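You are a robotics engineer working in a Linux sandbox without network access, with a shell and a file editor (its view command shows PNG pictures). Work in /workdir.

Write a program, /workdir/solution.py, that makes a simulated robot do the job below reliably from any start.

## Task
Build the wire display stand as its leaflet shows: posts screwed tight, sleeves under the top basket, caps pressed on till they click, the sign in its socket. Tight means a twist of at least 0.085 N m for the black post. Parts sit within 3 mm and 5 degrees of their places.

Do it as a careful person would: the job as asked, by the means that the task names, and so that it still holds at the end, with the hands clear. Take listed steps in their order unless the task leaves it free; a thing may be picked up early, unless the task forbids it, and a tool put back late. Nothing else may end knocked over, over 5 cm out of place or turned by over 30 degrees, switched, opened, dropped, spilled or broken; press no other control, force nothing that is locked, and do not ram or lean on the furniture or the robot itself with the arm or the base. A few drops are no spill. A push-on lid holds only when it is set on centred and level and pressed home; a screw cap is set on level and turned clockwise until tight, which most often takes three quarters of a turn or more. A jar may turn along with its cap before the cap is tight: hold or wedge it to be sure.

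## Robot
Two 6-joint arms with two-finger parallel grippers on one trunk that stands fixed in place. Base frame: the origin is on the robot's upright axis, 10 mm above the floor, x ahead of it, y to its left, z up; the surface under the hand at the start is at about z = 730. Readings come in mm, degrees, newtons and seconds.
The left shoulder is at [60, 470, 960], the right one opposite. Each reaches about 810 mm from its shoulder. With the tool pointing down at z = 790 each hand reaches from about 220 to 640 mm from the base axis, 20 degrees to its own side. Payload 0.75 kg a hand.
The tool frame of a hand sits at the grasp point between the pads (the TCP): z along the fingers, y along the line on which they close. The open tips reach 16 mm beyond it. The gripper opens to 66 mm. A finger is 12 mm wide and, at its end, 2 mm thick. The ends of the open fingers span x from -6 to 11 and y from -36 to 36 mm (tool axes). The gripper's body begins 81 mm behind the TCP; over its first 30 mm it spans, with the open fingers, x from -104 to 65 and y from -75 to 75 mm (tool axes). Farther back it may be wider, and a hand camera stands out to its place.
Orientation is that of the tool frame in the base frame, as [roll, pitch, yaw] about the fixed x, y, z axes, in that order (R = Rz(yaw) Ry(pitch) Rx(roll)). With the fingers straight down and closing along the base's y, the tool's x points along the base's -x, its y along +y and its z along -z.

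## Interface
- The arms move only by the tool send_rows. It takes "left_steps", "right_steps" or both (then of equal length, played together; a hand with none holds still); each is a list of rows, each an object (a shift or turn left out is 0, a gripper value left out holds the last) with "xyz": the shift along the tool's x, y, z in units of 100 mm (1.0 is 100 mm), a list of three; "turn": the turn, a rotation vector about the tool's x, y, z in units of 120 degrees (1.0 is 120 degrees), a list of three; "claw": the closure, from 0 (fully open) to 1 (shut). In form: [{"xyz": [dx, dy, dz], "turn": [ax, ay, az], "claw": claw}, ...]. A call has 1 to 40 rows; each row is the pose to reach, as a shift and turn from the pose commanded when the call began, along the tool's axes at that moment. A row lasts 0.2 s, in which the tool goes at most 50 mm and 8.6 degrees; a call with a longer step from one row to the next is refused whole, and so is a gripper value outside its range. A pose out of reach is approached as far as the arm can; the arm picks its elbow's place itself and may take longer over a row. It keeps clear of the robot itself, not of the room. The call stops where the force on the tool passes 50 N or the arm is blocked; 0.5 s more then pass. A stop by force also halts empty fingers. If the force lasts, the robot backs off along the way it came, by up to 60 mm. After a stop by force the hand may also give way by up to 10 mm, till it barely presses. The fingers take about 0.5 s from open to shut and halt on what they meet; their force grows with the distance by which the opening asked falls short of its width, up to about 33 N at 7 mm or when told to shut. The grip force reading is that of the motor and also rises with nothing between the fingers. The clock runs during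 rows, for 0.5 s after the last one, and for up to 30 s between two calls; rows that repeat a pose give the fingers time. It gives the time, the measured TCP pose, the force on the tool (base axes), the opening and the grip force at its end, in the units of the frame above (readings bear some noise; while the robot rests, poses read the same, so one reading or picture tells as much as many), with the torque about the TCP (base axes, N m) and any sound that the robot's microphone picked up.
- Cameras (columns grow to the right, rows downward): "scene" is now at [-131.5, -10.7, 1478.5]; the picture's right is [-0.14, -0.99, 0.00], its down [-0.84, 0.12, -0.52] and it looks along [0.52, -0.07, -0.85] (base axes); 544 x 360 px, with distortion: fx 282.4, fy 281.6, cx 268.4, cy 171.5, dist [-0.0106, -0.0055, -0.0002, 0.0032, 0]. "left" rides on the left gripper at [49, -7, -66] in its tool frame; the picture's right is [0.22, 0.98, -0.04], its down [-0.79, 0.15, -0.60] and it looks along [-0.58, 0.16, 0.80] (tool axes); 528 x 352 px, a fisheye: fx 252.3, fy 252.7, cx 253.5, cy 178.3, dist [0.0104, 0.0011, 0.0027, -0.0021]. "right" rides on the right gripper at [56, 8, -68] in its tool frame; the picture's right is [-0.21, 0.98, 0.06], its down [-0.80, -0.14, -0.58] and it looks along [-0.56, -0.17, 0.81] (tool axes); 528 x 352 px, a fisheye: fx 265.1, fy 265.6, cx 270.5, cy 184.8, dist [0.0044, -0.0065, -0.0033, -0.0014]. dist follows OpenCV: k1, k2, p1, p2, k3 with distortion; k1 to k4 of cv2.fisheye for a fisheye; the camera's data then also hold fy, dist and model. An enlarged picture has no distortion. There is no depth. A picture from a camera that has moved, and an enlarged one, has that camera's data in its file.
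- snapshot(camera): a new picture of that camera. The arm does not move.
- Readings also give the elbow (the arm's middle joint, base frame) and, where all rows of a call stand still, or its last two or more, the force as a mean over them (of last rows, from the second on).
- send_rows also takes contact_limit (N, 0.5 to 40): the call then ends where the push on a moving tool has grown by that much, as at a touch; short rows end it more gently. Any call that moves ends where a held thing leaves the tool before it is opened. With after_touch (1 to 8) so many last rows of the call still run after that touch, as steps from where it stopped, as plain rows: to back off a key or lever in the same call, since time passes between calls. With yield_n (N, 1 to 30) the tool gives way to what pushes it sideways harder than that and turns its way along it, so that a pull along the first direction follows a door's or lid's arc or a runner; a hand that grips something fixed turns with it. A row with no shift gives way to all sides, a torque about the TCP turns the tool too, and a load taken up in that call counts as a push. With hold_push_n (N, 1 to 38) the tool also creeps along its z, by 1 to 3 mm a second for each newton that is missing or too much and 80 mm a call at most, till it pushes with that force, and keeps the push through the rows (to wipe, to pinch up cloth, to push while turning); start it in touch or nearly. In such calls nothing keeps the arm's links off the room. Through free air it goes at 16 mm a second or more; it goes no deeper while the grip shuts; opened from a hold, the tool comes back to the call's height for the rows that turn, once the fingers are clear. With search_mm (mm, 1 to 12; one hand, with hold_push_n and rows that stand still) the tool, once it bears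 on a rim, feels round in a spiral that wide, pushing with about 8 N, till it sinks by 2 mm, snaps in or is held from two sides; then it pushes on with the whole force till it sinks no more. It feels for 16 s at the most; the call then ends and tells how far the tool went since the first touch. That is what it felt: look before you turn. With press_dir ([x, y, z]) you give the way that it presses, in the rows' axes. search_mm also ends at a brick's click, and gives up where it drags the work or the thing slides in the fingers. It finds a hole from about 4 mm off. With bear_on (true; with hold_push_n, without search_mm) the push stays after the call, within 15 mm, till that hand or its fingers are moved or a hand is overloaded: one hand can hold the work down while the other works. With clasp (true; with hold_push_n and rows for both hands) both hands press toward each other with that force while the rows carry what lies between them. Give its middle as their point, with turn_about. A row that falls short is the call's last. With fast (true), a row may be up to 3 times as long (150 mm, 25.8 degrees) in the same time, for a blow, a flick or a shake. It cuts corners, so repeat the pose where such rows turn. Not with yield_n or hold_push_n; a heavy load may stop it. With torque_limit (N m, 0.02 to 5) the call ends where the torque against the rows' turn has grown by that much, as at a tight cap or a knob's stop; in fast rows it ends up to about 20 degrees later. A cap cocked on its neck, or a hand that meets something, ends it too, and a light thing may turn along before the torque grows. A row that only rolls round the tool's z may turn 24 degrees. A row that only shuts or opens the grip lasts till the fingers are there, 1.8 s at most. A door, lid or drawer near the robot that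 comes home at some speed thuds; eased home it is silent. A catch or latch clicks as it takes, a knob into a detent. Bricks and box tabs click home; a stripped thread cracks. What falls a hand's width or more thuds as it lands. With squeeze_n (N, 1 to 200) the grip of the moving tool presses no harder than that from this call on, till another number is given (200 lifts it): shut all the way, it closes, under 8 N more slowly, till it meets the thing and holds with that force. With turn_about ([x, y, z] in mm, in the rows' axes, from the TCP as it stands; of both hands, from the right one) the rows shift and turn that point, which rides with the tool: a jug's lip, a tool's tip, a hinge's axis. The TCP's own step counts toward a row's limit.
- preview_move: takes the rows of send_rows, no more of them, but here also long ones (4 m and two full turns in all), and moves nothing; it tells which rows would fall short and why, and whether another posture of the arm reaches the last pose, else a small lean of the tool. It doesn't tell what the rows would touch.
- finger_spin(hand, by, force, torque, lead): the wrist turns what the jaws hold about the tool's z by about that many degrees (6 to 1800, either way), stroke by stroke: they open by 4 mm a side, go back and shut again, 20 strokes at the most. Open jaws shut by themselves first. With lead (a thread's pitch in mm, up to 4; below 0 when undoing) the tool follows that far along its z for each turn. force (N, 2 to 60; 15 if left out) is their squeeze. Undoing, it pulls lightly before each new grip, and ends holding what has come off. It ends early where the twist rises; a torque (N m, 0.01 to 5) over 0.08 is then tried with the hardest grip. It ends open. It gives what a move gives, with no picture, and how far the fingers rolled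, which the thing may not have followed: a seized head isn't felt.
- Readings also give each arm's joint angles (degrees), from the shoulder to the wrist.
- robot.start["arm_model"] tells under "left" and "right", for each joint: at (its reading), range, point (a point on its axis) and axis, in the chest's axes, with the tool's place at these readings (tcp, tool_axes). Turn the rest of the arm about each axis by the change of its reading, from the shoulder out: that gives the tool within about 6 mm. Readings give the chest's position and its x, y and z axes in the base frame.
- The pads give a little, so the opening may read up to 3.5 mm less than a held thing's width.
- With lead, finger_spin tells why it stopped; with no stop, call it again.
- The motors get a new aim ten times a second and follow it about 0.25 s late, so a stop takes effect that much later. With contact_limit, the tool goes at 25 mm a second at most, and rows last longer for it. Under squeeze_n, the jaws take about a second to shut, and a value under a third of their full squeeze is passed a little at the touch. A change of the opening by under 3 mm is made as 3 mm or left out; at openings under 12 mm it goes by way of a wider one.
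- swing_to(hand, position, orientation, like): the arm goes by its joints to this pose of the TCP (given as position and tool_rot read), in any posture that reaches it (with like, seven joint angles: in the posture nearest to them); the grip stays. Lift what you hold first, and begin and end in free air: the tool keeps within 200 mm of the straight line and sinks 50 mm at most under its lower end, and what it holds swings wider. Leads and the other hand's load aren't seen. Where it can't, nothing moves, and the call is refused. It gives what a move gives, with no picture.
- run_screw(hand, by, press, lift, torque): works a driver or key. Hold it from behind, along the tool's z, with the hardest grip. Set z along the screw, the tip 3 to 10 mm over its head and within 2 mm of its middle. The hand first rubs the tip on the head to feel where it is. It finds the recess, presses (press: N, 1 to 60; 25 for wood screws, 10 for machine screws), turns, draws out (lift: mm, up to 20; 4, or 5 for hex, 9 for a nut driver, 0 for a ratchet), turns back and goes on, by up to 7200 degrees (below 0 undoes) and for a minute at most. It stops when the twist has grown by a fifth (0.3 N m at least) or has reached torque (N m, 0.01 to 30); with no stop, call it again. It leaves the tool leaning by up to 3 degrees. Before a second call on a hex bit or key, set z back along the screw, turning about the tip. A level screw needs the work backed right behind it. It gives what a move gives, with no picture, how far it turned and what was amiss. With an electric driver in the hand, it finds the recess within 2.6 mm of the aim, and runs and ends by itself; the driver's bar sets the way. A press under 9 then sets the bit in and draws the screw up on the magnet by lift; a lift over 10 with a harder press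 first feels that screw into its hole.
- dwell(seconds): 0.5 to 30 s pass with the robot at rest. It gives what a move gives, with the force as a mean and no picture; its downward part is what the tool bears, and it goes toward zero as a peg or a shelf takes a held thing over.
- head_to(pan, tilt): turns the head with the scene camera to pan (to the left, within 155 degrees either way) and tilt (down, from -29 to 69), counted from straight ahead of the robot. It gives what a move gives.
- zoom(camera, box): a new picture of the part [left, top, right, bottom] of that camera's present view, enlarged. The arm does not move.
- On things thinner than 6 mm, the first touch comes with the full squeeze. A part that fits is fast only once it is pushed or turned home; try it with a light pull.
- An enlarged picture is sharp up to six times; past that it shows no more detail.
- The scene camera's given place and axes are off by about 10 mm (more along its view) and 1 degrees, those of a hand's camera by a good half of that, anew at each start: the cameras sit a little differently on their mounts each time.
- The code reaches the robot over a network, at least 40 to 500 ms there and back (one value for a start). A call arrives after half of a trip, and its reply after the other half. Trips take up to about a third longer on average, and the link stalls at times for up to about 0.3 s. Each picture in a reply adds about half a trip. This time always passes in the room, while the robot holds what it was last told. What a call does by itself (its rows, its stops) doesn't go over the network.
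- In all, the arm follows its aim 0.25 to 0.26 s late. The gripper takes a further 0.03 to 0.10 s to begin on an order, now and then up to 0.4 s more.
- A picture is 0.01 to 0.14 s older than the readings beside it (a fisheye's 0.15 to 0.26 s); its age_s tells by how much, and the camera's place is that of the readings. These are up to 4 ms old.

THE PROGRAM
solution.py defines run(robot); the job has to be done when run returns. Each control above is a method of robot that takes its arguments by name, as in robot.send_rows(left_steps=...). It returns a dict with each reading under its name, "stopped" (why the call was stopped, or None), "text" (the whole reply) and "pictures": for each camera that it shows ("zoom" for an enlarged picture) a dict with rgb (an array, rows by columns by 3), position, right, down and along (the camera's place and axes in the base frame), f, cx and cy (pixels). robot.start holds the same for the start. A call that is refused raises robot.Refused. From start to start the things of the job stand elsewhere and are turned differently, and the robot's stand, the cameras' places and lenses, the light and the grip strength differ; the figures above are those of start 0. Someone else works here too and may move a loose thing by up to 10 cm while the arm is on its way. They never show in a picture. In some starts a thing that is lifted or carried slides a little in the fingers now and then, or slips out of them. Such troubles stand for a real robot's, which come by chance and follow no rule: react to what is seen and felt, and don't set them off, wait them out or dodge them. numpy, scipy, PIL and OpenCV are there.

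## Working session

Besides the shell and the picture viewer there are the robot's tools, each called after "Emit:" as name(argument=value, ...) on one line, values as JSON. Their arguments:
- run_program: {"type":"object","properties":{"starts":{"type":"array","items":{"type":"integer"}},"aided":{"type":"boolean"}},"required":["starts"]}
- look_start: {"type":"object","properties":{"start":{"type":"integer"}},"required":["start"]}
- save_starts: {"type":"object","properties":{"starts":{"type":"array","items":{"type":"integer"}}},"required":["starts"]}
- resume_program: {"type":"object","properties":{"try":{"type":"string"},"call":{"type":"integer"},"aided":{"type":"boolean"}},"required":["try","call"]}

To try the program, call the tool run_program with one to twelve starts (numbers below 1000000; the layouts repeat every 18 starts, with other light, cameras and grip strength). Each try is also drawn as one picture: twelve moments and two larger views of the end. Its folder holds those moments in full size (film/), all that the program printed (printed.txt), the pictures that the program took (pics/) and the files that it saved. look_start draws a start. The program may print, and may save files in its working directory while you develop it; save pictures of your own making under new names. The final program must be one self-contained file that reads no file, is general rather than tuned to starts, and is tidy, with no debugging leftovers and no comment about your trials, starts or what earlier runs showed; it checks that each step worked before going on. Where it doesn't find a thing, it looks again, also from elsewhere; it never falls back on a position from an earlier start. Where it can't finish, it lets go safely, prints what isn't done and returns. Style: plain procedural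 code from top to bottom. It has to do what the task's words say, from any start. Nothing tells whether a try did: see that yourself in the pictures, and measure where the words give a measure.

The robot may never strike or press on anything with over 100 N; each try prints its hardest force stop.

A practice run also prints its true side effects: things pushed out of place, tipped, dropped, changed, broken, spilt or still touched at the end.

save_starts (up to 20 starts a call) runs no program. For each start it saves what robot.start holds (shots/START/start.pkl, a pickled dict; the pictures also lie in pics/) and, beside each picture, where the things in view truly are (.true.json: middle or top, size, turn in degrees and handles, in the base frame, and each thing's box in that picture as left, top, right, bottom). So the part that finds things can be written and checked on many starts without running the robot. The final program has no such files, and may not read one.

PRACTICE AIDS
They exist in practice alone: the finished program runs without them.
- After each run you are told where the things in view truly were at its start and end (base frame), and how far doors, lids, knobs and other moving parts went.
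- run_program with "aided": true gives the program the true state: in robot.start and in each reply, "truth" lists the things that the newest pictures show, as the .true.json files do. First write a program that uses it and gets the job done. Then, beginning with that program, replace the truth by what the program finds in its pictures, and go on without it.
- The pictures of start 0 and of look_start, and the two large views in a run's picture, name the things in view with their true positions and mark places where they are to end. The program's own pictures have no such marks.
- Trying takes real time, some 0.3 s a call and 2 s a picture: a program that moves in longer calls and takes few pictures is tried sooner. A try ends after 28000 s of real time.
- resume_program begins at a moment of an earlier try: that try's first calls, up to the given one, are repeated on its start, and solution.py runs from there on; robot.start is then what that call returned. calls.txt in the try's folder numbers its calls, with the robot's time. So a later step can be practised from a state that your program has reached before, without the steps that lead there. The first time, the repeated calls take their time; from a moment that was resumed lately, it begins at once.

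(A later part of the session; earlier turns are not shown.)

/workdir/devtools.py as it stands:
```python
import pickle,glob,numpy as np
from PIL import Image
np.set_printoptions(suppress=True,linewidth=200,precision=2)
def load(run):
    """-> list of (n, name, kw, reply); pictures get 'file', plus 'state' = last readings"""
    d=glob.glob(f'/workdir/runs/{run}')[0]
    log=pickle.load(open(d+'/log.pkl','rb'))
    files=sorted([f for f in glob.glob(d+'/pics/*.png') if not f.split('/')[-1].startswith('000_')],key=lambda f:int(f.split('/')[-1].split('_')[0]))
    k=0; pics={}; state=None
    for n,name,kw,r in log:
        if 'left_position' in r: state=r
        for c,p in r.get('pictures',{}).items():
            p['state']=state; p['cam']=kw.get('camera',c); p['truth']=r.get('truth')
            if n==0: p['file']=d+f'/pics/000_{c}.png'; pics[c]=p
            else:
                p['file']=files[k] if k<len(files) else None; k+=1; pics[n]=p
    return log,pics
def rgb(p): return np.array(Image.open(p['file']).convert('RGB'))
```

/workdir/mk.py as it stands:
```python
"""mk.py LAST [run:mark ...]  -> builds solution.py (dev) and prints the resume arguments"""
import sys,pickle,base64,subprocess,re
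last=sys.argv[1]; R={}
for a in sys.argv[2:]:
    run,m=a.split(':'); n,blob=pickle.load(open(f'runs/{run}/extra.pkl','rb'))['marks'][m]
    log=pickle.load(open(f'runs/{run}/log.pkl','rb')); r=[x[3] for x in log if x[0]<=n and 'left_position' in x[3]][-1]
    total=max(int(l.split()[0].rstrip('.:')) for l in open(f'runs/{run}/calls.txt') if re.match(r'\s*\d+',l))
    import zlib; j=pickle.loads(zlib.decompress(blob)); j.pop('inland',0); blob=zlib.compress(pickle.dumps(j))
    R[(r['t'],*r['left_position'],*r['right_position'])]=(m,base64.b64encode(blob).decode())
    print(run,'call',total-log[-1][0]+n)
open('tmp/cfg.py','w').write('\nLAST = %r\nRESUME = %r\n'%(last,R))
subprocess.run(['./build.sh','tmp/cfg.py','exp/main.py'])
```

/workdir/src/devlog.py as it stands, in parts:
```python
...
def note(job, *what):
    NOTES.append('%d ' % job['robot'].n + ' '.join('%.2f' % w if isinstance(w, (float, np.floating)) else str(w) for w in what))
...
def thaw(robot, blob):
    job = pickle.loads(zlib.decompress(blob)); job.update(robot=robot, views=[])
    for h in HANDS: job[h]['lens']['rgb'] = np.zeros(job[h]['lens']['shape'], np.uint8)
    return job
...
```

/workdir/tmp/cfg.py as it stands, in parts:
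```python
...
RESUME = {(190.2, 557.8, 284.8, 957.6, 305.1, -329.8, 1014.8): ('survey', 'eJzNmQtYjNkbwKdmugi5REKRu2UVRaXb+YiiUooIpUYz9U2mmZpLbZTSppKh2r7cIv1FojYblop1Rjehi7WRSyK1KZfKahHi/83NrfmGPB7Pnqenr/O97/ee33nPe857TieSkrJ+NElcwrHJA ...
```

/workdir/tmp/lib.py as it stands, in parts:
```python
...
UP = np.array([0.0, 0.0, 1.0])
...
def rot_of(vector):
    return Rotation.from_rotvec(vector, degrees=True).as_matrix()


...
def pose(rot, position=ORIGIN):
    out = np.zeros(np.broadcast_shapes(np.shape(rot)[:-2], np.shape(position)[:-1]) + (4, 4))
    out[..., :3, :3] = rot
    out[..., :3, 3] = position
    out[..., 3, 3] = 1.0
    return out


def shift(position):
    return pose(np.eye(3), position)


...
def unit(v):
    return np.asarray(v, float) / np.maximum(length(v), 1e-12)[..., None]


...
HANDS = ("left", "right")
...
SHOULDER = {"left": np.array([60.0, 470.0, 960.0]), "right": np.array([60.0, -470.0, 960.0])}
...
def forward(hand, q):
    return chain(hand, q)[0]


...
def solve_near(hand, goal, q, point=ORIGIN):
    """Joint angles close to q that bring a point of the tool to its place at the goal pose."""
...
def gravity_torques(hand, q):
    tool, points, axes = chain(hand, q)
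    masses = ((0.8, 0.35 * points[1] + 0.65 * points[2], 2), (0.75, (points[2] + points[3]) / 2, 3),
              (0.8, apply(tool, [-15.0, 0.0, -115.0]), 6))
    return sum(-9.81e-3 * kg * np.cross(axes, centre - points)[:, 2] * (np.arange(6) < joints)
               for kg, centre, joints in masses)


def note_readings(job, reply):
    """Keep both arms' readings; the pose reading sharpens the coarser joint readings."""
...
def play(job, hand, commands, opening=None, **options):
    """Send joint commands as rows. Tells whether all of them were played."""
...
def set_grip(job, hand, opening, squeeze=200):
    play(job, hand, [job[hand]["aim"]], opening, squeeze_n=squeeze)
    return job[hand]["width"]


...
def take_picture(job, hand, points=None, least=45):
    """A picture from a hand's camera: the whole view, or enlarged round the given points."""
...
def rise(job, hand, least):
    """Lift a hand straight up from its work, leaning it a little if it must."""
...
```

```bash
cd /workdir/tmp && cat > t8.py <<'E'
from off import *
log=pickle.load(open('/workdir/runs/023_start10/log.pkl','rb'))
for n,name,kw,r in log:
    if n==26:
        for row in kw['left_steps']: print(np.array(row['xyz'])*100,np.array(row['turn'])*120)
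        print(r['text'])
    if n==27: print(kw); print(r['text'])
    if n in(0,19,22):
        print([ (t['name'],t.get('centre'),t.get('turn')) for t in r.get('truth',[]) if 'base' in t['name']])
E
python t8.py; ls ../runs/023_start10 ../runs/023_start10/film; tail -5 ../runs/023_start10/calls.txt
```

```text
[('stand base', [595.0, 23.0, 770.0], None)]
[('stand base', [595.0, 23.0, 770.0], None)]
[('stand base', [595.0, 23.0, 770.0], None)]
[-16.67  -1.77 -25.28] [ 1.04 -1.65 -0.3 ]
[-18.69  -1.31 -30.39] [ 1.02 -1.65 -0.33]
[-20.7   -0.85 -35.5 ] [ 1.   -1.66 -0.36]
[-22.72  -0.38 -40.62] [ 0.97 -1.66 -0.4 ]
[-24.73   0.08 -45.73] [ 0.95 -1.67 -0.43]
[-26.74   0.56 -50.84] [ 0.93 -1.67 -0.47]
[-28.75   1.03 -55.96] [ 0.9  -1.67 -0.51]
[-30.75   1.5  -61.08] [ 0.88 -1.68 -0.54]
[-32.76   1.98 -66.19] [ 0.85 -1.68 -0.58]
[-34.75   2.46 -71.31] [ 0.83 -1.68 -0.63]
[-36.75   2.94 -76.43] [ 0.8  -1.69 -0.67]
[-38.74   3.43 -81.54] [ 0.78 -1.69 -0.71]
t: 238.5
left_position: [588.2, 128.0, 794.3]
left_tool_rot: [174.1, 18.7, 174.3]
left_wrist_force: [30.6, -24.4, -21.8]
left_ft_torque: [0.06, -0.36, 0.06]
left_width: 3.6
left_grip_force: 33.3
left_joint angles: [37.6, 61.5, 0.0, 41.8, -16.4, 64.8, 38.3]
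left_elbow: [291.0, 291.8, 1051.0]
right_position: [304.3, -329.8, 1014.3]
right_tool_rot: [-167.3, 21.7, -118.8]
right_wrist_force: [0.4, 0.8, -4.8]
right_ft_torque: [-0.05, -0.4, 0.0]
right_width: 3.5
right_grip_force: 32.6
right_joint angles: [29.8, -29.8, 0.0, 130.3, 0.0, 54.6, -28.9]
right_elbow: [-24.9, -519.0, 1250.1]
left joints allow a turn about the tool's z of: [210.0, -130.0]
chest position: [-0.0, -0.1, 959.8]
chest axes: [[1.0, 0.0, -0.0001], [0.0, 1.0, 0.0], [0.0001, 0.0, 1.0]]
{'hand': 'left', 'position': [417.92022801144464, 93.20326704148243, 866.0288734069927], 'like': [53.004084600994446, 28.26337280355847, 0.0, 91.63181329992827, -25.189945511949716, 44.074271855955914, 58.67209273505201], 'orientation': [179.58436420114694, 25.33906947747793, 169.7883447283883]}
t: 239.5
left_position: [583.9, 126.7, 787.9]
left_tool_rot: [174.2, 18.3, 174.7]
left_wrist_force: [-7.7, 5.2, -2.7]
left_ft_torque: [-0.06, 0.0, 0.02]
left_width: 3.6
left_grip_force: 33.1
left_joint angles: [37.8, 61.5, 0.0, 42.8, -16.3, 64.2, 39.1]
left_elbow: [290.8, 291.1, 1050.9]
right_position: [304.4, -329.9, 1014.3]
right_tool_rot: [-167.0, 21.6, -118.1]
right_wrist_force: [-1.0, 0.7, -1.4]
right_ft_torque: [-0.11, -0.3, 0.02]
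right_width: 3.5
right_grip_force: 33.7
right_joint angles: [29.8, -29.8, 0.0, 130.3, 0.0, 54.6, -29.6]
right_elbow: [-24.9, -519.0, 1250.1]
chest position: [-0.0, -0.1, 959.8]
chest axes: [[1.0, 0.0, -0.0001], [0.0, 1.0, 0.0], [0.0001, 0.0, 1.0]]
stops so far: 1, the hardest at 50 N
stopped (left hand): the force on the tool passed its limit at 50 N (the readings are from after the stop); the commanded pose is now the measured one
../runs/023_start10:
calls.txt
extra.pkl
film
film.png
log.pkl
notes.txt
pics
printed.txt
solution.py

../runs/023_start10/film:
00_0s.png
01_19s.png
02_36s.png
03_52s.png
04_70s.png
05_88s.png
06_105s.png
07_124s.png
08_149s.png
09_176s.png
10_209s.png
11_240s.png
186 232.1 s send_rows
187 234.3 s send_rows
188 235.4 s send_rows
189 238.5 s send_rows
190 239.5 s swing_to
```

```bash
cd /workdir/tmp && cat > cmds.py <<'E'
from off import *
def commands(run):
    log=pickle.load(open(f'/workdir/runs/{run}/log.pkl','rb')); cmd={}; out=[]
    for n,name,kw,r in log:
        if 'left_position' not in r: continue
        for h in HANDS:
            q=np.delete(r[h+'_joint angles'],2); did=False
            if name=='swing_to' and kw['hand']==h:
                cmd[h]=pose(Rotation.from_euler('xyz',kw['orientation'],degrees=True).as_matrix(),kw['position']); did=True
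            if name=='send_rows' and h+'_steps' in kw and h in cmd:
                row=kw[h+'_steps'][-1]; cmd[h]=cmd[h]@pose(rot_of(np.array(row.get('turn',[0,0,0]))*120.),np.array(row.get('xyz',[0,0,0]))*100.); did=True
            if did:
                if r['stopped']: cmd[h]=forward(h,q)
                out.append((n,h,q,solve_near(h,cmd[h],q),cmd[h],r))
    return out
if __name__=='__main__':
    for n,h,q,qc,c,r in commands(sys.argv[1]):
        if int(sys.argv[2])<=n<=int(sys.argv[3]): print(n,h[0],q,'q-cmd',q-qc,'p-cmd',np.array(r[h+'_position'])-c[:3,3],'F',r[h+'_wrist_force'],'g',gravity_torques(h,q)[1:3],'STOP' if r['stopped'] else '')
E
python cmds.py 023_start10 0 40; python cmds.py 013_start0 0 60
```

```text
1 l [ 31.3 -29.1 129.2  -3.7  54.8  -2.1] q-cmd [-0.24  0.96 -0.17 -0.02  0.56 -0.3 ] p-cmd [ 0.75  1.19 -4.76] F [5.2, -2.2, 2.1] g [1.89 3.79] 
4 r [ 50.7  34.5  88.1 -20.   45.   59.5] q-cmd [-0.09  0.33  0.69  0.38  0.54 -0.57] p-cmd [-4.37 -5.52 -7.41] F [-4.7, -5.5, 1.7] g [7.59 3.15] 
7 r [ 50.7  38.5  89.  -22.   40.5  62.1] q-cmd [ 0.08  0.41  0.03  0.12  0.2  -0.42] p-cmd [-1.81 -0.96 -3.95] F [0.6, -0.2, 3.0] g [7.72 2.98] 
10 r [ 50.7  42.3  88.7 -23.9  36.9  65.1] q-cmd [ 0.13  0.39  0.76 -0.01  0.15  0.21] p-cmd [-5.36 -4.55 -7.51] F [-4.5, -4.2, 2.5] g [7.84 2.85] 
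11 r [ 50.7  42.4  88.6 -23.7  36.9  64.7] q-cmd [ 0.13  0.49  0.66  0.19  0.15 -0.18] p-cmd [-5.16 -4.35 -7.61] F [-4.6, -5.7, 3.7] g [7.85 2.85] 
12 r [ 50.7  35.2  88.  -20.   44.8  59.3] q-cmd [ 0.1   2.53  1.05  0.04 -0.08 -0.45] p-cmd [ -8.19  -8.58 -28.73] F [1.4, 1.1, -7.7] g [7.62 3.12] 
13 r [ 29.8 -29.8 130.3  -0.1  54.6 -28.9] q-cmd [ 0.2   0.95  0.3  -0.46 -0.02 -0.09] p-cmd [-0.02  0.09 -6.24] F [4.4, 3.5, -0.7] g [1.8  3.77] 
14 r [ 29.8 -29.8 130.3   0.   54.6 -28.9] q-cmd [ 0.07  0.33  0.75 -0.31  0.16 -0.3 ] p-cmd [-2.6  -1.83 -6.66] F [-0.6, -0.3, -3.6] g [1.8  3.77] 
16 l [ 31.3 -29.2 129.4  -3.7  54.7  -1.9] q-cmd [-0.24  0.86  0.03 -0.02  0.46 -0.1 ] p-cmd [-0.15  1.19 -4.96] F [4.5, -2.0, -0.3] g [1.88 3.79] 
17 l [ 37.5  56.   43.3 -16.5  64.2  38.6] q-cmd [-0.22  0.09  1.4   0.45 -0.45 -0.54] p-cmd [-2.96  3.74 -9.83] F [-11.0, 8.4, 0.6] g [9.42 3.7 ] 
20 l [ 37.5  58.3  45.5 -17.1  60.   39.8] q-cmd [-0.07  0.02  0.99  0.2  -0.22  0.06] p-cmd [-2.62  2.26 -5.65] F [1.1, -1.5, 3.5] g [9.46 3.64] 
23 l [ 37.6  58.3  45.5 -17.1  59.9  39.8] q-cmd [-0.13  1.3   0.79  0.13  0.45 -0.02] p-cmd [ -5.61   5.8  -19.51] F [-4.6, 2.6, -0.5] g [9.46 3.64] 
24 l [ 37.6  61.8  44.5 -17.5  57.7  40.6] q-cmd [-0.03  0.49  0.47  0.25  0.78 -0.11] p-cmd [-5.21  3.83 -9.98] F [-9.4, 7.2, 2.6] g [9.54 3.6 ] 
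25 l [ 37.6  61.9  44.5 -17.5  57.2  40.5] q-cmd [-0.03  0.59  0.47  0.26  0.29 -0.21] p-cmd [-3.91  3.33 -9.88] F [1.6, -2.9, 3.2] g [9.55 3.6 ] 
26 l [ 37.6  61.5  41.8 -16.4  64.8  38.3] q-cmd [ 0.02  7.15  1.15  0.18 -0.19  0.16] p-cmd [-15.46  11.23 -85.89] F [30.6, -24.4, -21.8] g [9.53 3.6 ] 
27 l [ 37.8  61.5  42.8 -16.3  64.2  39.1] q-cmd [0. 0. 0. 0. 0. 0.] p-cmd [-0.37 -0.5  -0.13] F [-7.7, 5.2, -2.7] g [9.51 3.58] STOP
3 r [ 67.7  41.7  75.8 -51.9  61.6 100. ] q-cmd [ 0.02  0.51  0.46  0.84  0.72 -0.37] p-cmd [-2.74 -5.19 -8.86] F [-3.5, -7.9, 2.5] g [8.16 3.2 ] 
4 r [ 65.5  53.6  73.4 -57.9  54.2 108.2] q-cmd [ 0.24  0.45  0.76  0.34  0.07 -0.02] p-cmd [-5.09 -3.7  -8.89] F [-4.2, -5.5, 2.8] g [8.55 2.93] 
5 r [ 65.4  53.8  73.4 -57.8  54.2 108.4] q-cmd [ 0.24  0.34  0.9   0.1  -0.1   0.15] p-cmd [-4.22 -3.69 -7.56] F [-4.3, -8.0, 3.2] g [8.55 2.92] 
6 r [ 65.5  56.3  72.6 -59.4  53.4 110.2] q-cmd [-0.11 -0.14  1.    0.31  0.34 -0.41] p-cmd [-1.27 -6.77 -3.49] F [-7.1, -13.0, 11.6] g [8.59 2.86] 
7 r [ 65.5  56.4  72.4 -59.4  53.6 110. ] q-cmd [-0.11 -0.04  0.81  0.31  0.54 -0.61] p-cmd [-1.07 -6.77 -3.49] F [-5.7, -9.8, 10.2] g [8.6  2.86] 
8 r [ 65.5  43.   73.  -51.3  61.5  95.2] q-cmd [ 0.09  2.86  0.97  0.13 -0.09 -1.06] p-cmd [ -4.11  -6.67 -34.02] F [1.1, 1.1, -8.1] g [8.3  3.26] 
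9 r [ 59.8  23.4  98.6 -55.3  53.4  97.6] q-cmd [ 0.18  2.3   0.48  0.48  0.08 -1.23] p-cmd [ -3.87  -2.58 -22.62] F [4.2, 9.3, -6.3] g [6.67 3.15] 
12 l [ 28.7  38.2  68.6 -14.3  49.   27.8] q-cmd [-0.12  0.33  1.01  0.61  0.46 -0.06] p-cmd [ -5.82   2.86 -10.94] F [-8.8, 5.4, 0.8] g [8.4  3.69] 
13 l [ 27.9  50.4  66.  -16.7  39.4  30.5] q-cmd [ 0.12  0.51  0.69  0.49  0.49 -0.34] p-cmd [ -6.82   0.98 -11.26] F [-9.8, 4.8, 2.9] g [8.94 3.48] 
14 l [ 27.9  50.8  65.9 -16.8  39.3  30.5] q-cmd [ 0.15  0.59  0.7  -0.08  0.09  0.01] p-cmd [ -5.36   1.   -10.25] F [-9.9, 5.0, 1.4] g [8.95 3.47] 
15 l [ 27.9  53.6  66.3 -18.   36.5  32.2] q-cmd [-0.07  0.58  0.49  0.49  0.63 -0.26] p-cmd [-5.76  3.1  -9.75] F [-8.9, 4.6, 2.4] g [8.99 3.37] 
17 l [ 28.   53.6  66.3 -18.2  36.4  32.2] q-cmd [ 0.03  0.58  0.49  0.29  0.53 -0.26] p-cmd [-5.56  3.   -9.65] F [-6.1, 3.0, 3.1] g [8.99 3.37] 
20 l [ 28.9  53.1  64.4 -17.6  40.   31.3] q-cmd [-0.18  3.07  0.8  -0.14  0.45 -0.48] p-cmd [-11.78   9.34 -39.83] F [1.6, 0.3, -9.4] g [9.03 3.43] 
21 l [ 40.5  28.2 113.8 -47.6  22.   73.3] q-cmd [-0.39  2.28  0.28  0.36 -0.08 -1.68] p-cmd [ -4.99   7.94 -19.72] F [6.5, -5.6, -9.5] g [6.41 2.47] 
22 l [ 40.7  31.1 113.6 -53.8  20.8  80.5] q-cmd [-0.34  0.47  0.94  0.36  0.24 -1.11] p-cmd [-5.08  8.23 -7.72] F [-4.1, 5.5, 3.7] g [6.51 2.33] 
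25 l [ 40.9  31.1 113.6 -54.   20.7  81.4] q-cmd [-0.14  0.47  0.93  0.21  0.15 -0.26] p-cmd [-5.68  6.33 -7.72] F [-3.0, 3.5, 1.7] g [6.52 2.33] 
26 l [ 40.7  21.9 112.7 -37.9  27.1  63.9] q-cmd [ 0.07  1.75  0.65  0.23 -0.09 -0.33] p-cmd [ -6.71   4.34 -17.55] F [0.5, 0.3, -5.1] g [6.2 2.8] 
27 l [ 22.2   5.  104.7  -0.1  70.4   0.8] q-cmd [ 0.27  1.33  0.95 -0.49 -0.38  0.5 ] p-cmd [ -3.44   0.9  -13.41] F [0.2, -1.0, -4.3] g [5.11 3.37] 
28 r [ 48.   56.9  45.7 -43.6  58.4  70.5] q-cmd [ 0.09  0.91  1.14  0.34  0.27 -1.26] p-cmd [ -5.14  -3.46 -18.4 ] F [-9.6, -11.4, -1.9] g [9.44 3.68] 
29 r [ 48.   68.2  44.2 -50.9  49.7  81.8] q-cmd [-0.13  1.23  0.66  0.4   0.44 -1.76] p-cmd [ -4.66  -7.3  -19.22] F [-8.8, -8.5, 1.2] g [9.63 3.52] 
30 r [ 48.   68.1  44.3 -51.1  49.7  81.4] q-cmd [-0.13  1.13  0.76  0.2   0.44 -2.16] p-cmd [ -4.46  -7.4  -18.92] F [-1.2, -1.8, 0.8] g [9.63 3.52] 
31 r [ 49.7  52.   53.1 -45.8  56.5  76. ] q-cmd [-0.11  2.34  0.39  0.18  0.05 -0.03] p-cmd [ -2.43  -3.48 -29.39] F [6.3, 6.9, -4.1] g [9.18 3.64] 
33 r [ 47.1  27.7 107.8 -59.3 -16.   46.2] q-cmd [ 0.16  1.92 -0.03 -0.96  0.32  0.65] p-cmd [ -3.1   -1.56 -19.71] F [4.9, 6.0, -4.0] g [6.91 3.  ] 
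34 l [18.3 19.5 88.6  0.3 72.5 -3.1] q-cmd [ 0.07  0.22  0.89 -0.09  0.04  0.31] p-cmd [-4.5   1.12 -6.44] F [-7.9, 2.4, -0.6] g [6.57 3.4 ] 
35 l [18.4 23.7 94.   0.3 62.3 -3.2] q-cmd [-0.04 -0.11  0.4   0.09 -0.1   0.01] p-cmd [-1.73  0.97 -1.29] F [2.0, 0.3, 2.7] g [6.74 3.18] 
36 l [18.4 24.1 94.   0.3 62.3 -3.3] q-cmd [ 0.21  0.14  0.55 -0.01 -0.03 -0.1 ] p-cmd [-3.64 -0.37 -3.71] F [-1.9, 0.9, 3.0] g [6.75 3.16] 
37 l [18.1 23.8 94.   0.4 62.4 -3.6] q-cmd [-0.02  1.67  0.29  0.07  0.05 -0.36] p-cmd [ -3.95   1.05 -14.37] F [6.5, -2.0, -2.8] g [6.74 3.17] 
38 l [18.7 24.1 94.   0.3 62.4 -3.5] q-cmd [ 0.11  0.09  0.59 -0.09 -0.    0.08] p-cmd [-3.56  0.75 -3.32] F [-3.3, 1.1, 2.2] g [6.75 3.16] 
39 l [18.3 24.3 94.   0.4 62.5 -3.7] q-cmd [ 0.16  0.26  0.91  0.09  0.05 -0.22] p-cmd [-6.22  0.72 -5.91] F [-7.7, 2.5, 0.6] g [6.76 3.15] 
40 l [18.3 24.3 93.5  0.4 62.8 -3.7] q-cmd [ 0.19  1.95  0.53 -0.01  0.25 -0.03] p-cmd [ -6.48   1.07 -17.6 ] F [0.0, 0.3, -5.2] g [6.78 3.17] 
41 l [18.3 24.1 93.5  0.3 63.  -3.8] q-cmd [ 0.08  1.73 -0.02 -0.11  0.18 -0.13] p-cmd [ -2.7    0.8  -13.21] F [4.6, -1.7, -2.7] g [6.77 3.18] 
42 l [18.2 24.  93.6  0.3 62.9 -3.8] q-cmd [-0.02  1.63  0.08 -0.11  0.08 -0.13] p-cmd [ -2.9    1.   -13.11] F [8.6, -3.4, -0.5] g [6.76 3.18] 
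43 l [18.2 18.4 86.   0.3 76.4 -3.2] q-cmd [-0.1   1.83  1.07  0.09 -0.43 -0.19] p-cmd [ -2.62   1.37 -19.21] F [0.2, 0.2, -5.1] g [6.53 3.46] 
44 l [29.4 19.5 84.   0.2 77.6  8. ] q-cmd [-0.07  0.39  0.68 -0.01  0.09 -0.04] p-cmd [-2.79  1.93 -6.87] F [-8.4, 4.3, -3.1] g [6.64 3.47] 
45 l [30.9 31.4 65.4  0.3 83.8 -4.4] q-cmd [-0.07  0.08  1.49 -0.09 -0.55  0.42] p-cmd [-3.05  2.68 -8.26] F [-9.9, 6.0, -2.3] g [7.75 3.54] 
```

View /workdir/runs/023_start10/film.png

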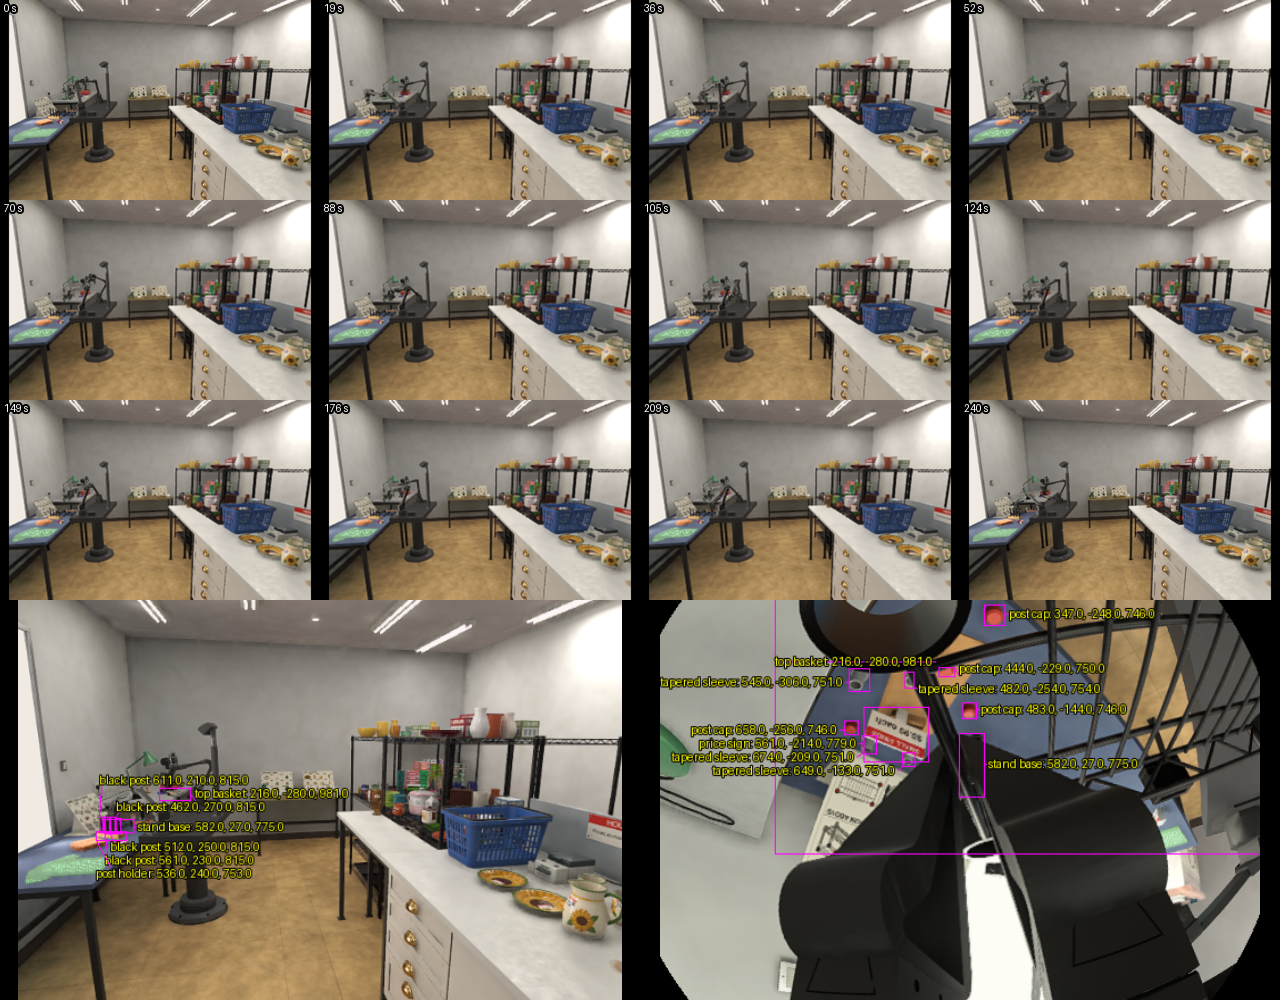

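```bash
cd /workdir && cat build.sh && cat > exp/e13.py <<'E'


def run(robot):
    job = thaw(robot, base64.b64decode(list(RESUME.values())[0][1])); note_readings(job, robot.start)
    h = "left"; arm = job[h]
    arm["aim"] = np.array([37.6,61.9,44.5,-17.5,57.2,40.5]) - [-0.03,0.59,0.47,0.26,0.29,-0.21]
    a0 = arm["aim"].copy()
    def say(t): note(job, t, arm["q"], arm["q"] - arm["aim"], arm["read"][:3, 3], arm["force"], arm["torque"])
    set_grip(job, h, 20)
    for d in (1, 1.5, 2, 2.5, 3, 3.5, 4, 5):
        play(job, h, [a0 - [0, d, 0, 0, 0, 0]]); say("empty")
    play(job, h, np.linspace(arm["aim"], a0, 8)); say("back")
    set_grip(job, h, 0); say("shut")
    for d in (1, 1.5, 2, 2.5, 3, 3.5, 4, 4.5, 5):
        play(job, h, [a0 - [0, d, 0, 0, 0, 0]]); say("load")
    take_picture(job, h)
    play(job, h, np.linspace(arm["aim"], a0, 8)); say("back")
    t0 = forward(h, a0); way = unit((SHOULDER[h] - t0[:3, 3]) * [1, 0, 0])
    for d in range(0, 121, 15):
        play(job, h, [solve_near(h, shift(way * d + 48 * UP) @ t0, arm["aim"])] * 2); say("in %d" % d)
    take_picture(job, h)
E
python mk.py base 023_start10:layout 2>&1 | tail -3; python mk.py base 022_start10:survey; ./build.sh tmp/cfg.py exp/e13.py
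```

```text
#!/bin/bash
# usage: build.sh main-file   (dev build)
cd /workdir; : > tmp/lib.py
for f in kin motion shapes space world vis calib survey plan skills steps start; do [ -f src/$f.py ] && cat src/$f.py >> tmp/lib.py; done
cat tmp/lib.py "$@" src/devlog.py > solution.py; python -c "import ast;ast.parse(open('solution.py').read())"
023_start10 call 163
022_start10 call 163
```

Emit:
resume_program(try="023_start10", call=188, aided=true)

```text
start 10: the program ran to its end; ended at 269 s after 34 calls; force stops 0; side effects: rack base is still touched; rack basket is still touched; picture: runs/024_start10/film.png
truly, at the start (base frame, mm): stand base middle [595.0, 23.0, 770.0], turned -90.0 degrees; top basket middle [415.0, 7.0, 750.0], turned -85.0 degrees; price sign middle [561.0, -214.0, 779.0], turned -81.0 degrees; tapered sleeve middle [649.0, -133.0, 751.0], turned 158.0 degrees; tapered sleeve middle [674.0, -209.0, 751.0], turned -18.0 degrees; tapered sleeve middle [545.0, -306.0, 751.0], turned 118.0 degrees; tapered sleeve middle [482.0, -254.0, 754.0], turned 50.0 degrees; black post middle [462.0, 270.0, 815.0], turned 25.0 degrees; post cap middle [444.0, -229.0, 750.0], turned 56.0 degrees; black post middle [512.0, 250.0, 815.0], turned 102.0 degrees; post cap middle [347.0, -248.0, 746.0], turned 101.0 degrees; black post middle [561.0, 230.0, 815.0], turned -110.0 degrees; post cap middle [483.0, -144.0, 746.0], turned 95.0 degrees; black post middle [611.0, 210.0, 815.0], turned 105.0 degrees; post cap middle [658.0, -256.0, 746.0], turned -144.0 degrees; post holder middle [536.0, 240.0, 753.0], turned -112.0 degrees
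truly, at the end (base frame, mm): stand base middle [474.0, 29.0, 782.0], turned -88.0 degrees; top basket middle [217.0, -278.0, 981.0], turned -32.0 degrees; price sign middle [561.0, -214.0, 779.0], turned -81.0 degrees; tapered sleeve middle [649.0, -133.0, 751.0], turned 158.0 degrees; tapered sleeve middle [674.0, -209.0, 751.0], turned -18.0 degrees; tapered sleeve middle [545.0, -306.0, 751.0], turned 118.0 degrees; tapered sleeve middle [482.0, -254.0, 754.0], turned 50.0 degrees; black post middle [462.0, 270.0, 815.0], turned 25.0 degrees; post cap middle [444.0, -229.0, 750.0], turned 56.0 degrees; black post middle [512.0, 250.0, 815.0], turned 102.0 degrees; post cap middle [347.0, -248.0, 746.0], turned 101.0 degrees; black post middle [561.0, 230.0, 815.0], turned -110.0 degrees; post cap middle [483.0, -144.0, 746.0], turned 95.0 degrees; black post middle [611.0, 210.0, 815.0], turned 105.0 degrees; post cap middle [658.0, -256.0, 746.0], turned -144.0 degrees; post holder middle [536.0, 240.0, 753.0], turned -112.0 degrees
real 41 s, cpu 0 s
```

```bash
cd /workdir && cat runs/024_start10/notes.txt
```

```text
2 empty [ 37.57  61.86  44.63 -17.59  56.97  40.74] [-0.06  1.55  0.6   0.17  0.06  0.03] [597.7 120.2 779.9] [-1.6  0.8 -1.4] [-0.18 -0.09 -0.04]
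3 empty [ 37.57  61.84  45.21 -17.61  56.48  41.02] [-0.06  2.03  1.18  0.15 -0.43  0.31] [596.6 120.7 777. ] [10.  -8.  -4.1] [0.02 0.1  0.04]
4 empty [ 37.58  61.82  44.49 -17.62  57.28  40.83] [-0.05  2.51  0.46  0.14  0.37  0.12] [597.5 120.5 780.9] [ 2.  -2.  -3.7] [-0.08 -0.15 -0.07]
5 empty [ 37.58  60.84  45.01 -17.61  56.47  40.69] [-0.05  2.03  0.98  0.15 -0.44 -0.02] [599.8 118.1 789.5] [10.3 -8.1 -4.4] [-0.07  0.01 -0.03]
6 empty [ 37.57  60.84  44.61 -17.59  57.09  40.62] [-0.06  2.53  0.58  0.17  0.18 -0.09] [599.9 118.6 791.3] [ 2.9  0.1 -5.3] [-0.03 -0.21 -0.07]
7 empty [ 37.56  60.38  44.44 -17.42  57.35  40.54] [-0.07  2.57  0.41  0.34  0.44 -0.17] [600.6 117.7 797.2] [ 4.4 -5.1 -4.6] [-0.09 -0.04 -0.04]
8 empty [ 37.57  59.99  44.19 -17.5   57.3   40.64] [-0.06  2.68  0.16  0.26  0.39 -0.07] [602.6 116.3 803.1] [ 1.9 -1.  -6. ] [-0.04 -0.16 -0.08]
9 empty [ 37.59  59.04  44.18 -17.47  57.35  40.62] [-0.04  2.73  0.15  0.29  0.44 -0.09] [604.4 114.6 813.8] [ 3.6 -1.9 -5.5] [-0.18 -0.13 -0.06]
10 back [ 37.58  61.52  44.48 -17.71  56.98  40.82] [-0.05  0.21  0.45  0.05  0.07  0.11] [599.2 119.4 784.7] [ 0.3 -1.   2. ] [0.09 0.14 0.08]
11 shut [ 37.55  61.55  44.51 -17.62  56.98  40.69] [-0.08  0.24  0.48  0.14  0.07 -0.02] [599.  119.7 784. ] [-2.5  1.6  4.1] [0.25 0.19 0.05]
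12 load [ 37.55  61.54  44.55 -17.66  56.93  40.62] [-0.08  1.23  0.52  0.1   0.02 -0.09] [599.1 119.6 784. ] [-5.8  4.2  1. ] [-0.08 -0.36 -0.07]
13 load [ 37.57  61.56  44.49 -17.69  57.06  40.62] [-0.06  1.75  0.46  0.07  0.15 -0.09] [598.9 119.7 784.1] [-0.8  1.2 -2.3] [-0.15 -0.05 -0.05]
14 load [ 37.61  61.55  44.5  -17.79  57.09  40.72] [-0.02  2.24  0.47 -0.03  0.18  0.01] [598.7 119.6 784.1] [ 6.1 -5.  -4.2] [0.17 0.16 0.08]
15 load [ 37.61  61.52  44.59 -17.81  56.99  40.74] [-0.02  2.71  0.56 -0.05  0.08  0.03] [598.7 119.6 784.1] [ 14.8 -12.   -5.2] [0.32 0.44 0.06]
16 load [ 37.61  61.5   44.39 -17.8   57.29  40.61] [-0.02  3.19  0.36 -0.04  0.38 -0.1 ] [598.8 119.7 785.3] [ 14.  -10.   -8.3] [0.2  0.01 0.01]
17 load [ 37.61  61.47  44.55 -17.79  57.16  40.72] [-0.02  3.66  0.52 -0.03  0.25  0.01] [598.6 119.7 784.8] [  7.7  -5.7 -10.6] [ 0.09 -0.37 -0.05]
18 load [ 37.61  61.46  44.55 -17.77  57.17  40.66] [-0.02  4.15  0.52 -0.01  0.26 -0.05] [598.5 119.7 784.8] [ 12.3  -9.5 -12.5] [ 0.   -0.28 -0.03]
19 load [ 37.61  61.42  44.72 -17.8   57.    40.69] [-0.02  4.61  0.69 -0.04  0.09 -0.02] [598.4 119.8 784.4] [ 17.5 -11.9 -13.9] [ 0.05 -0.22 -0.03]
20 load [ 37.61  61.42  44.72 -17.8   57.    40.69] [-0.02  5.11  0.69 -0.04  0.09 -0.02] [598.4 119.8 784.4] [ 19.6 -15.1 -14.5] [ 0.01 -0.04 -0.01]
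23 back [ 37.6   61.54  44.52 -17.71  57.11  40.65] [-0.03  0.23  0.49  0.05  0.2  -0.06] [598.5 119.6 784.1] [-8.5  6.1  5.1] [0.05 0.27 0.05]
24 in 0 [ 37.67  60.91  43.09 -17.03  62.17  38.93] [ 0.04  3.34  1.01 -0.25 -0.15  0.17] [591.7 124.8 794.8] [  4.7  -2.7 -10.6] [ 0.13 -0.34 -0.03]
25 in 15 [ 38.19  58.61  49.7  -17.45  58.99  42.49] [-0.36  4.72  0.45  0.18 -0.35  1.58] [577.7 128.  783.9] [ 29.3 -23.5 -13.5] [-0.21  0.06  0.24]
26 in 30 [ 38.82  55.3   56.35 -18.39  56.27  44.95] [-0.69  4.64  0.82  0.14 -0.44  1.89] [563.7 131.9 783.8] [ 27.3 -21.8 -13.6] [-0.21  0.02  0.3 ]
27 in 45 [ 39.68  52.65  61.66 -19.33  54.17  47.32] [-0.83  4.8   0.69  0.11 -0.37  2.12] [549.6 133.4 783.8] [ 25.  -20.1 -15.5] [-0.25  0.07  0.35]
28 in 60 [ 40.68  50.35  66.02 -20.19  52.61  49.32] [-0.88  5.04  0.19  0.15 -0.07  1.99] [535.8 133.3 785. ] [ 23.5 -19.4 -14.9] [-0.16  0.23  0.26]
29 in 75 [ 41.82  47.24  70.73 -21.22  51.01  51.08] [-0.82  4.24  0.5   0.03 -0.06  1.62] [521.3 132.6 792.5] [ 18.5 -13.3 -14.4] [0.28 0.14 0.27]
30 in 90 [ 43.56  43.77  75.   -22.27  49.69  51.55] [-0.21  2.91  0.72 -0.1   0.01 -0.08] [504.8 126.6 805.3] [ 9.9 -9.9 -8.6] [0.46 0.17 0.14]
31 in 105 [ 44.69  41.79  78.69 -23.21  48.4   53.74] [-0.27  2.92  0.65 -0.12 -0.06 -0.09] [490.6 126.8 806.3] [ 9.7 -9.4 -9.1] [0.48 0.17 0.15]
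32 in 120 [ 46.08  39.93  82.18 -24.14  47.4   56.1 ] [-0.11  2.93  0.63 -0.13  0.    0.04] [474.8 125.9 806.9] [ 8.8 -9.5 -9.1] [0.49 0.2  0.15]
```

```bash
cd /workdir/tmp
cat > t9.py <<'E'
from cmds import *
import os
for run in sorted(os.listdir('../runs')):
    if run[:3] not in('020','021','022'): continue
    C=commands(run); last={}; 
    o=run+' '
    for h in HANDS:
        rows=[]
        for n,hh,q,qc,c,r in C:
            if hh!=h: continue
            if h in last: rows.append((q-last[h],q-qc,gravity_torques(h,q),n))
            last[h]=q
        # use reading after the following dwell when there is one
        d,e,g,n=[np.array(x) for x in zip(*rows)]
        for j in (1,2):
            k=(np.abs(d[:,j])>3)&(g[:,j]>2)
            s=np.sign(d[k,j]); A=np.stack([g[k,j],-s,-s*g[k,j]],1) if j==1 else np.stack([g[k,j],-s],1)
            w=np.ones(k.sum())
            for _ in range(5):
                x=np.linalg.lstsq(A*w[:,None],e[k,j]*w,rcond=None)[0]; w=1/np.sqrt(1+((A@x-e[k,j])/0.3)**2)
            if j==1: o+=' | %s sh %s rise@9.5 %.2f max %.2f'%(h[0],np.round(x,3).tolist(),x[0]*9.5+x[1]+x[2]*9.5,e[:,1].max())
            else: o+=' el %s'%x
    print(o)
E
python t9.py
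```

```text
020_start0  | l sh [0.152, 0.421, 0.052] rise@9.5 2.36 max 2.10 el [0.14 0.5 ] | r sh [0.153, 0.434, 0.052] rise@9.5 2.38 max 2.53 el [0.1  0.32]
020_start1  | l sh [0.156, 0.524, 0.031] rise@9.5 2.31 max 2.04 el [0.1  0.33] | r sh [0.155, 0.073, 0.113] rise@9.5 2.62 max 2.38 el [0.14 0.52]
021_start2  | l sh [0.159, 0.237, 0.078] rise@9.5 2.48 max 2.06 el [0.13 0.48] | r sh [0.155, 0.338, 0.066] rise@9.5 2.44 max 2.72 el [0.12 0.5 ]
021_start3  | l sh [0.143, 0.204, 0.071] rise@9.5 2.23 max 1.94 el [0.13 0.53] | r sh [0.153, 0.408, 0.064] rise@9.5 2.47 max 2.73 el [0.12 0.5 ]
021_start4  | l sh [0.161, 0.15, 0.104] rise@9.5 2.67 max 2.17 el [0.13 0.51] | r sh [0.167, 0.196, 0.091] rise@9.5 2.65 max 2.46 el [0.12 0.52]
021_start5  | l sh [0.154, 0.177, 0.102] rise@9.5 2.61 max 2.15 el [0.15 0.57] | r sh [0.157, 0.301, 0.077] rise@9.5 2.53 max 2.21 el [0.13 0.55]
021_start6  | l sh [0.156, 0.287, 0.07] rise@9.5 2.44 max 2.11 el [0.12 0.41] | r sh [0.158, 0.304, 0.071] rise@9.5 2.48 max 2.46 el [0.11 0.45]
021_start7  | l sh [0.153, 0.353, 0.068] rise@9.5 2.46 max 2.22 el [0.14 0.49] | r sh [0.159, 0.193, 0.088] rise@9.5 2.54 max 2.39 el [0.11 0.48]
021_start8  | l sh [0.15, 0.423, 0.056] rise@9.5 2.37 max 2.68 el [0.12 0.44] | r sh [0.153, 0.301, 0.07] rise@9.5 2.42 max 2.08 el [0.12 0.47]
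021_start9  | l sh [0.163, 0.266, 0.081] rise@9.5 2.59 max 2.19 el [0.12 0.49] | r sh [0.153, 0.365, 0.061] rise@9.5 2.40 max 2.31 el [0.13 0.44]
022_start10  | l sh [0.154, 0.38, 0.065] rise@9.5 2.46 max 2.30 el [0.12 0.44] | r sh [0.155, 0.42, 0.058] rise@9.5 2.45 max 2.33 el [0.12 0.4 ]
022_start11  | l sh [0.156, 0.33, 0.069] rise@9.5 2.46 max 2.32 el [0.13 0.39] | r sh [0.157, 0.336, 0.072] rise@9.5 2.51 max 2.60 el [0.13 0.48]
022_start12  | l sh [0.159, 0.365, 0.059] rise@9.5 2.44 max 2.27 el [0.13 0.48] | r sh [0.155, 0.555, 0.04] rise@9.5 2.40 max 2.37 el [0.12 0.57]
022_start13  | l sh [0.155, 0.374, 0.048] rise@9.5 2.30 max 2.12 el [0.13 0.38] | r sh [0.165, 0.488, 0.043] rise@9.5 2.46 max 2.48 el [0.12 0.41]
022_start14  | l sh [0.161, 0.214, 0.086] rise@9.5 2.56 max 2.02 el [0.13 0.43] | r sh [0.156, 0.385, 0.063] rise@9.5 2.47 max 2.46 el [0.12 0.39]
022_start15  | l sh [0.161, 0.233, 0.091] rise@9.5 2.63 max 2.41 el [0.13 0.51] | r sh [0.146, 0.423, 0.058] rise@9.5 2.36 max 2.20 el [0.13 0.55]
022_start16  | l sh [0.145, 0.359, 0.065] rise@9.5 2.35 max 2.20 el [0.14 0.53] | r sh [0.15, 0.423, 0.063] rise@9.5 2.44 max 2.18 el [0.13 0.49]
022_start17  | l sh [0.145, 0.494, 0.03] rise@9.5 2.16 max 2.19 el [0.13 0.45] | r sh [0.162, 0.282, 0.076] rise@9.5 2.55 max 2.50 el [0.12 0.39]
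```

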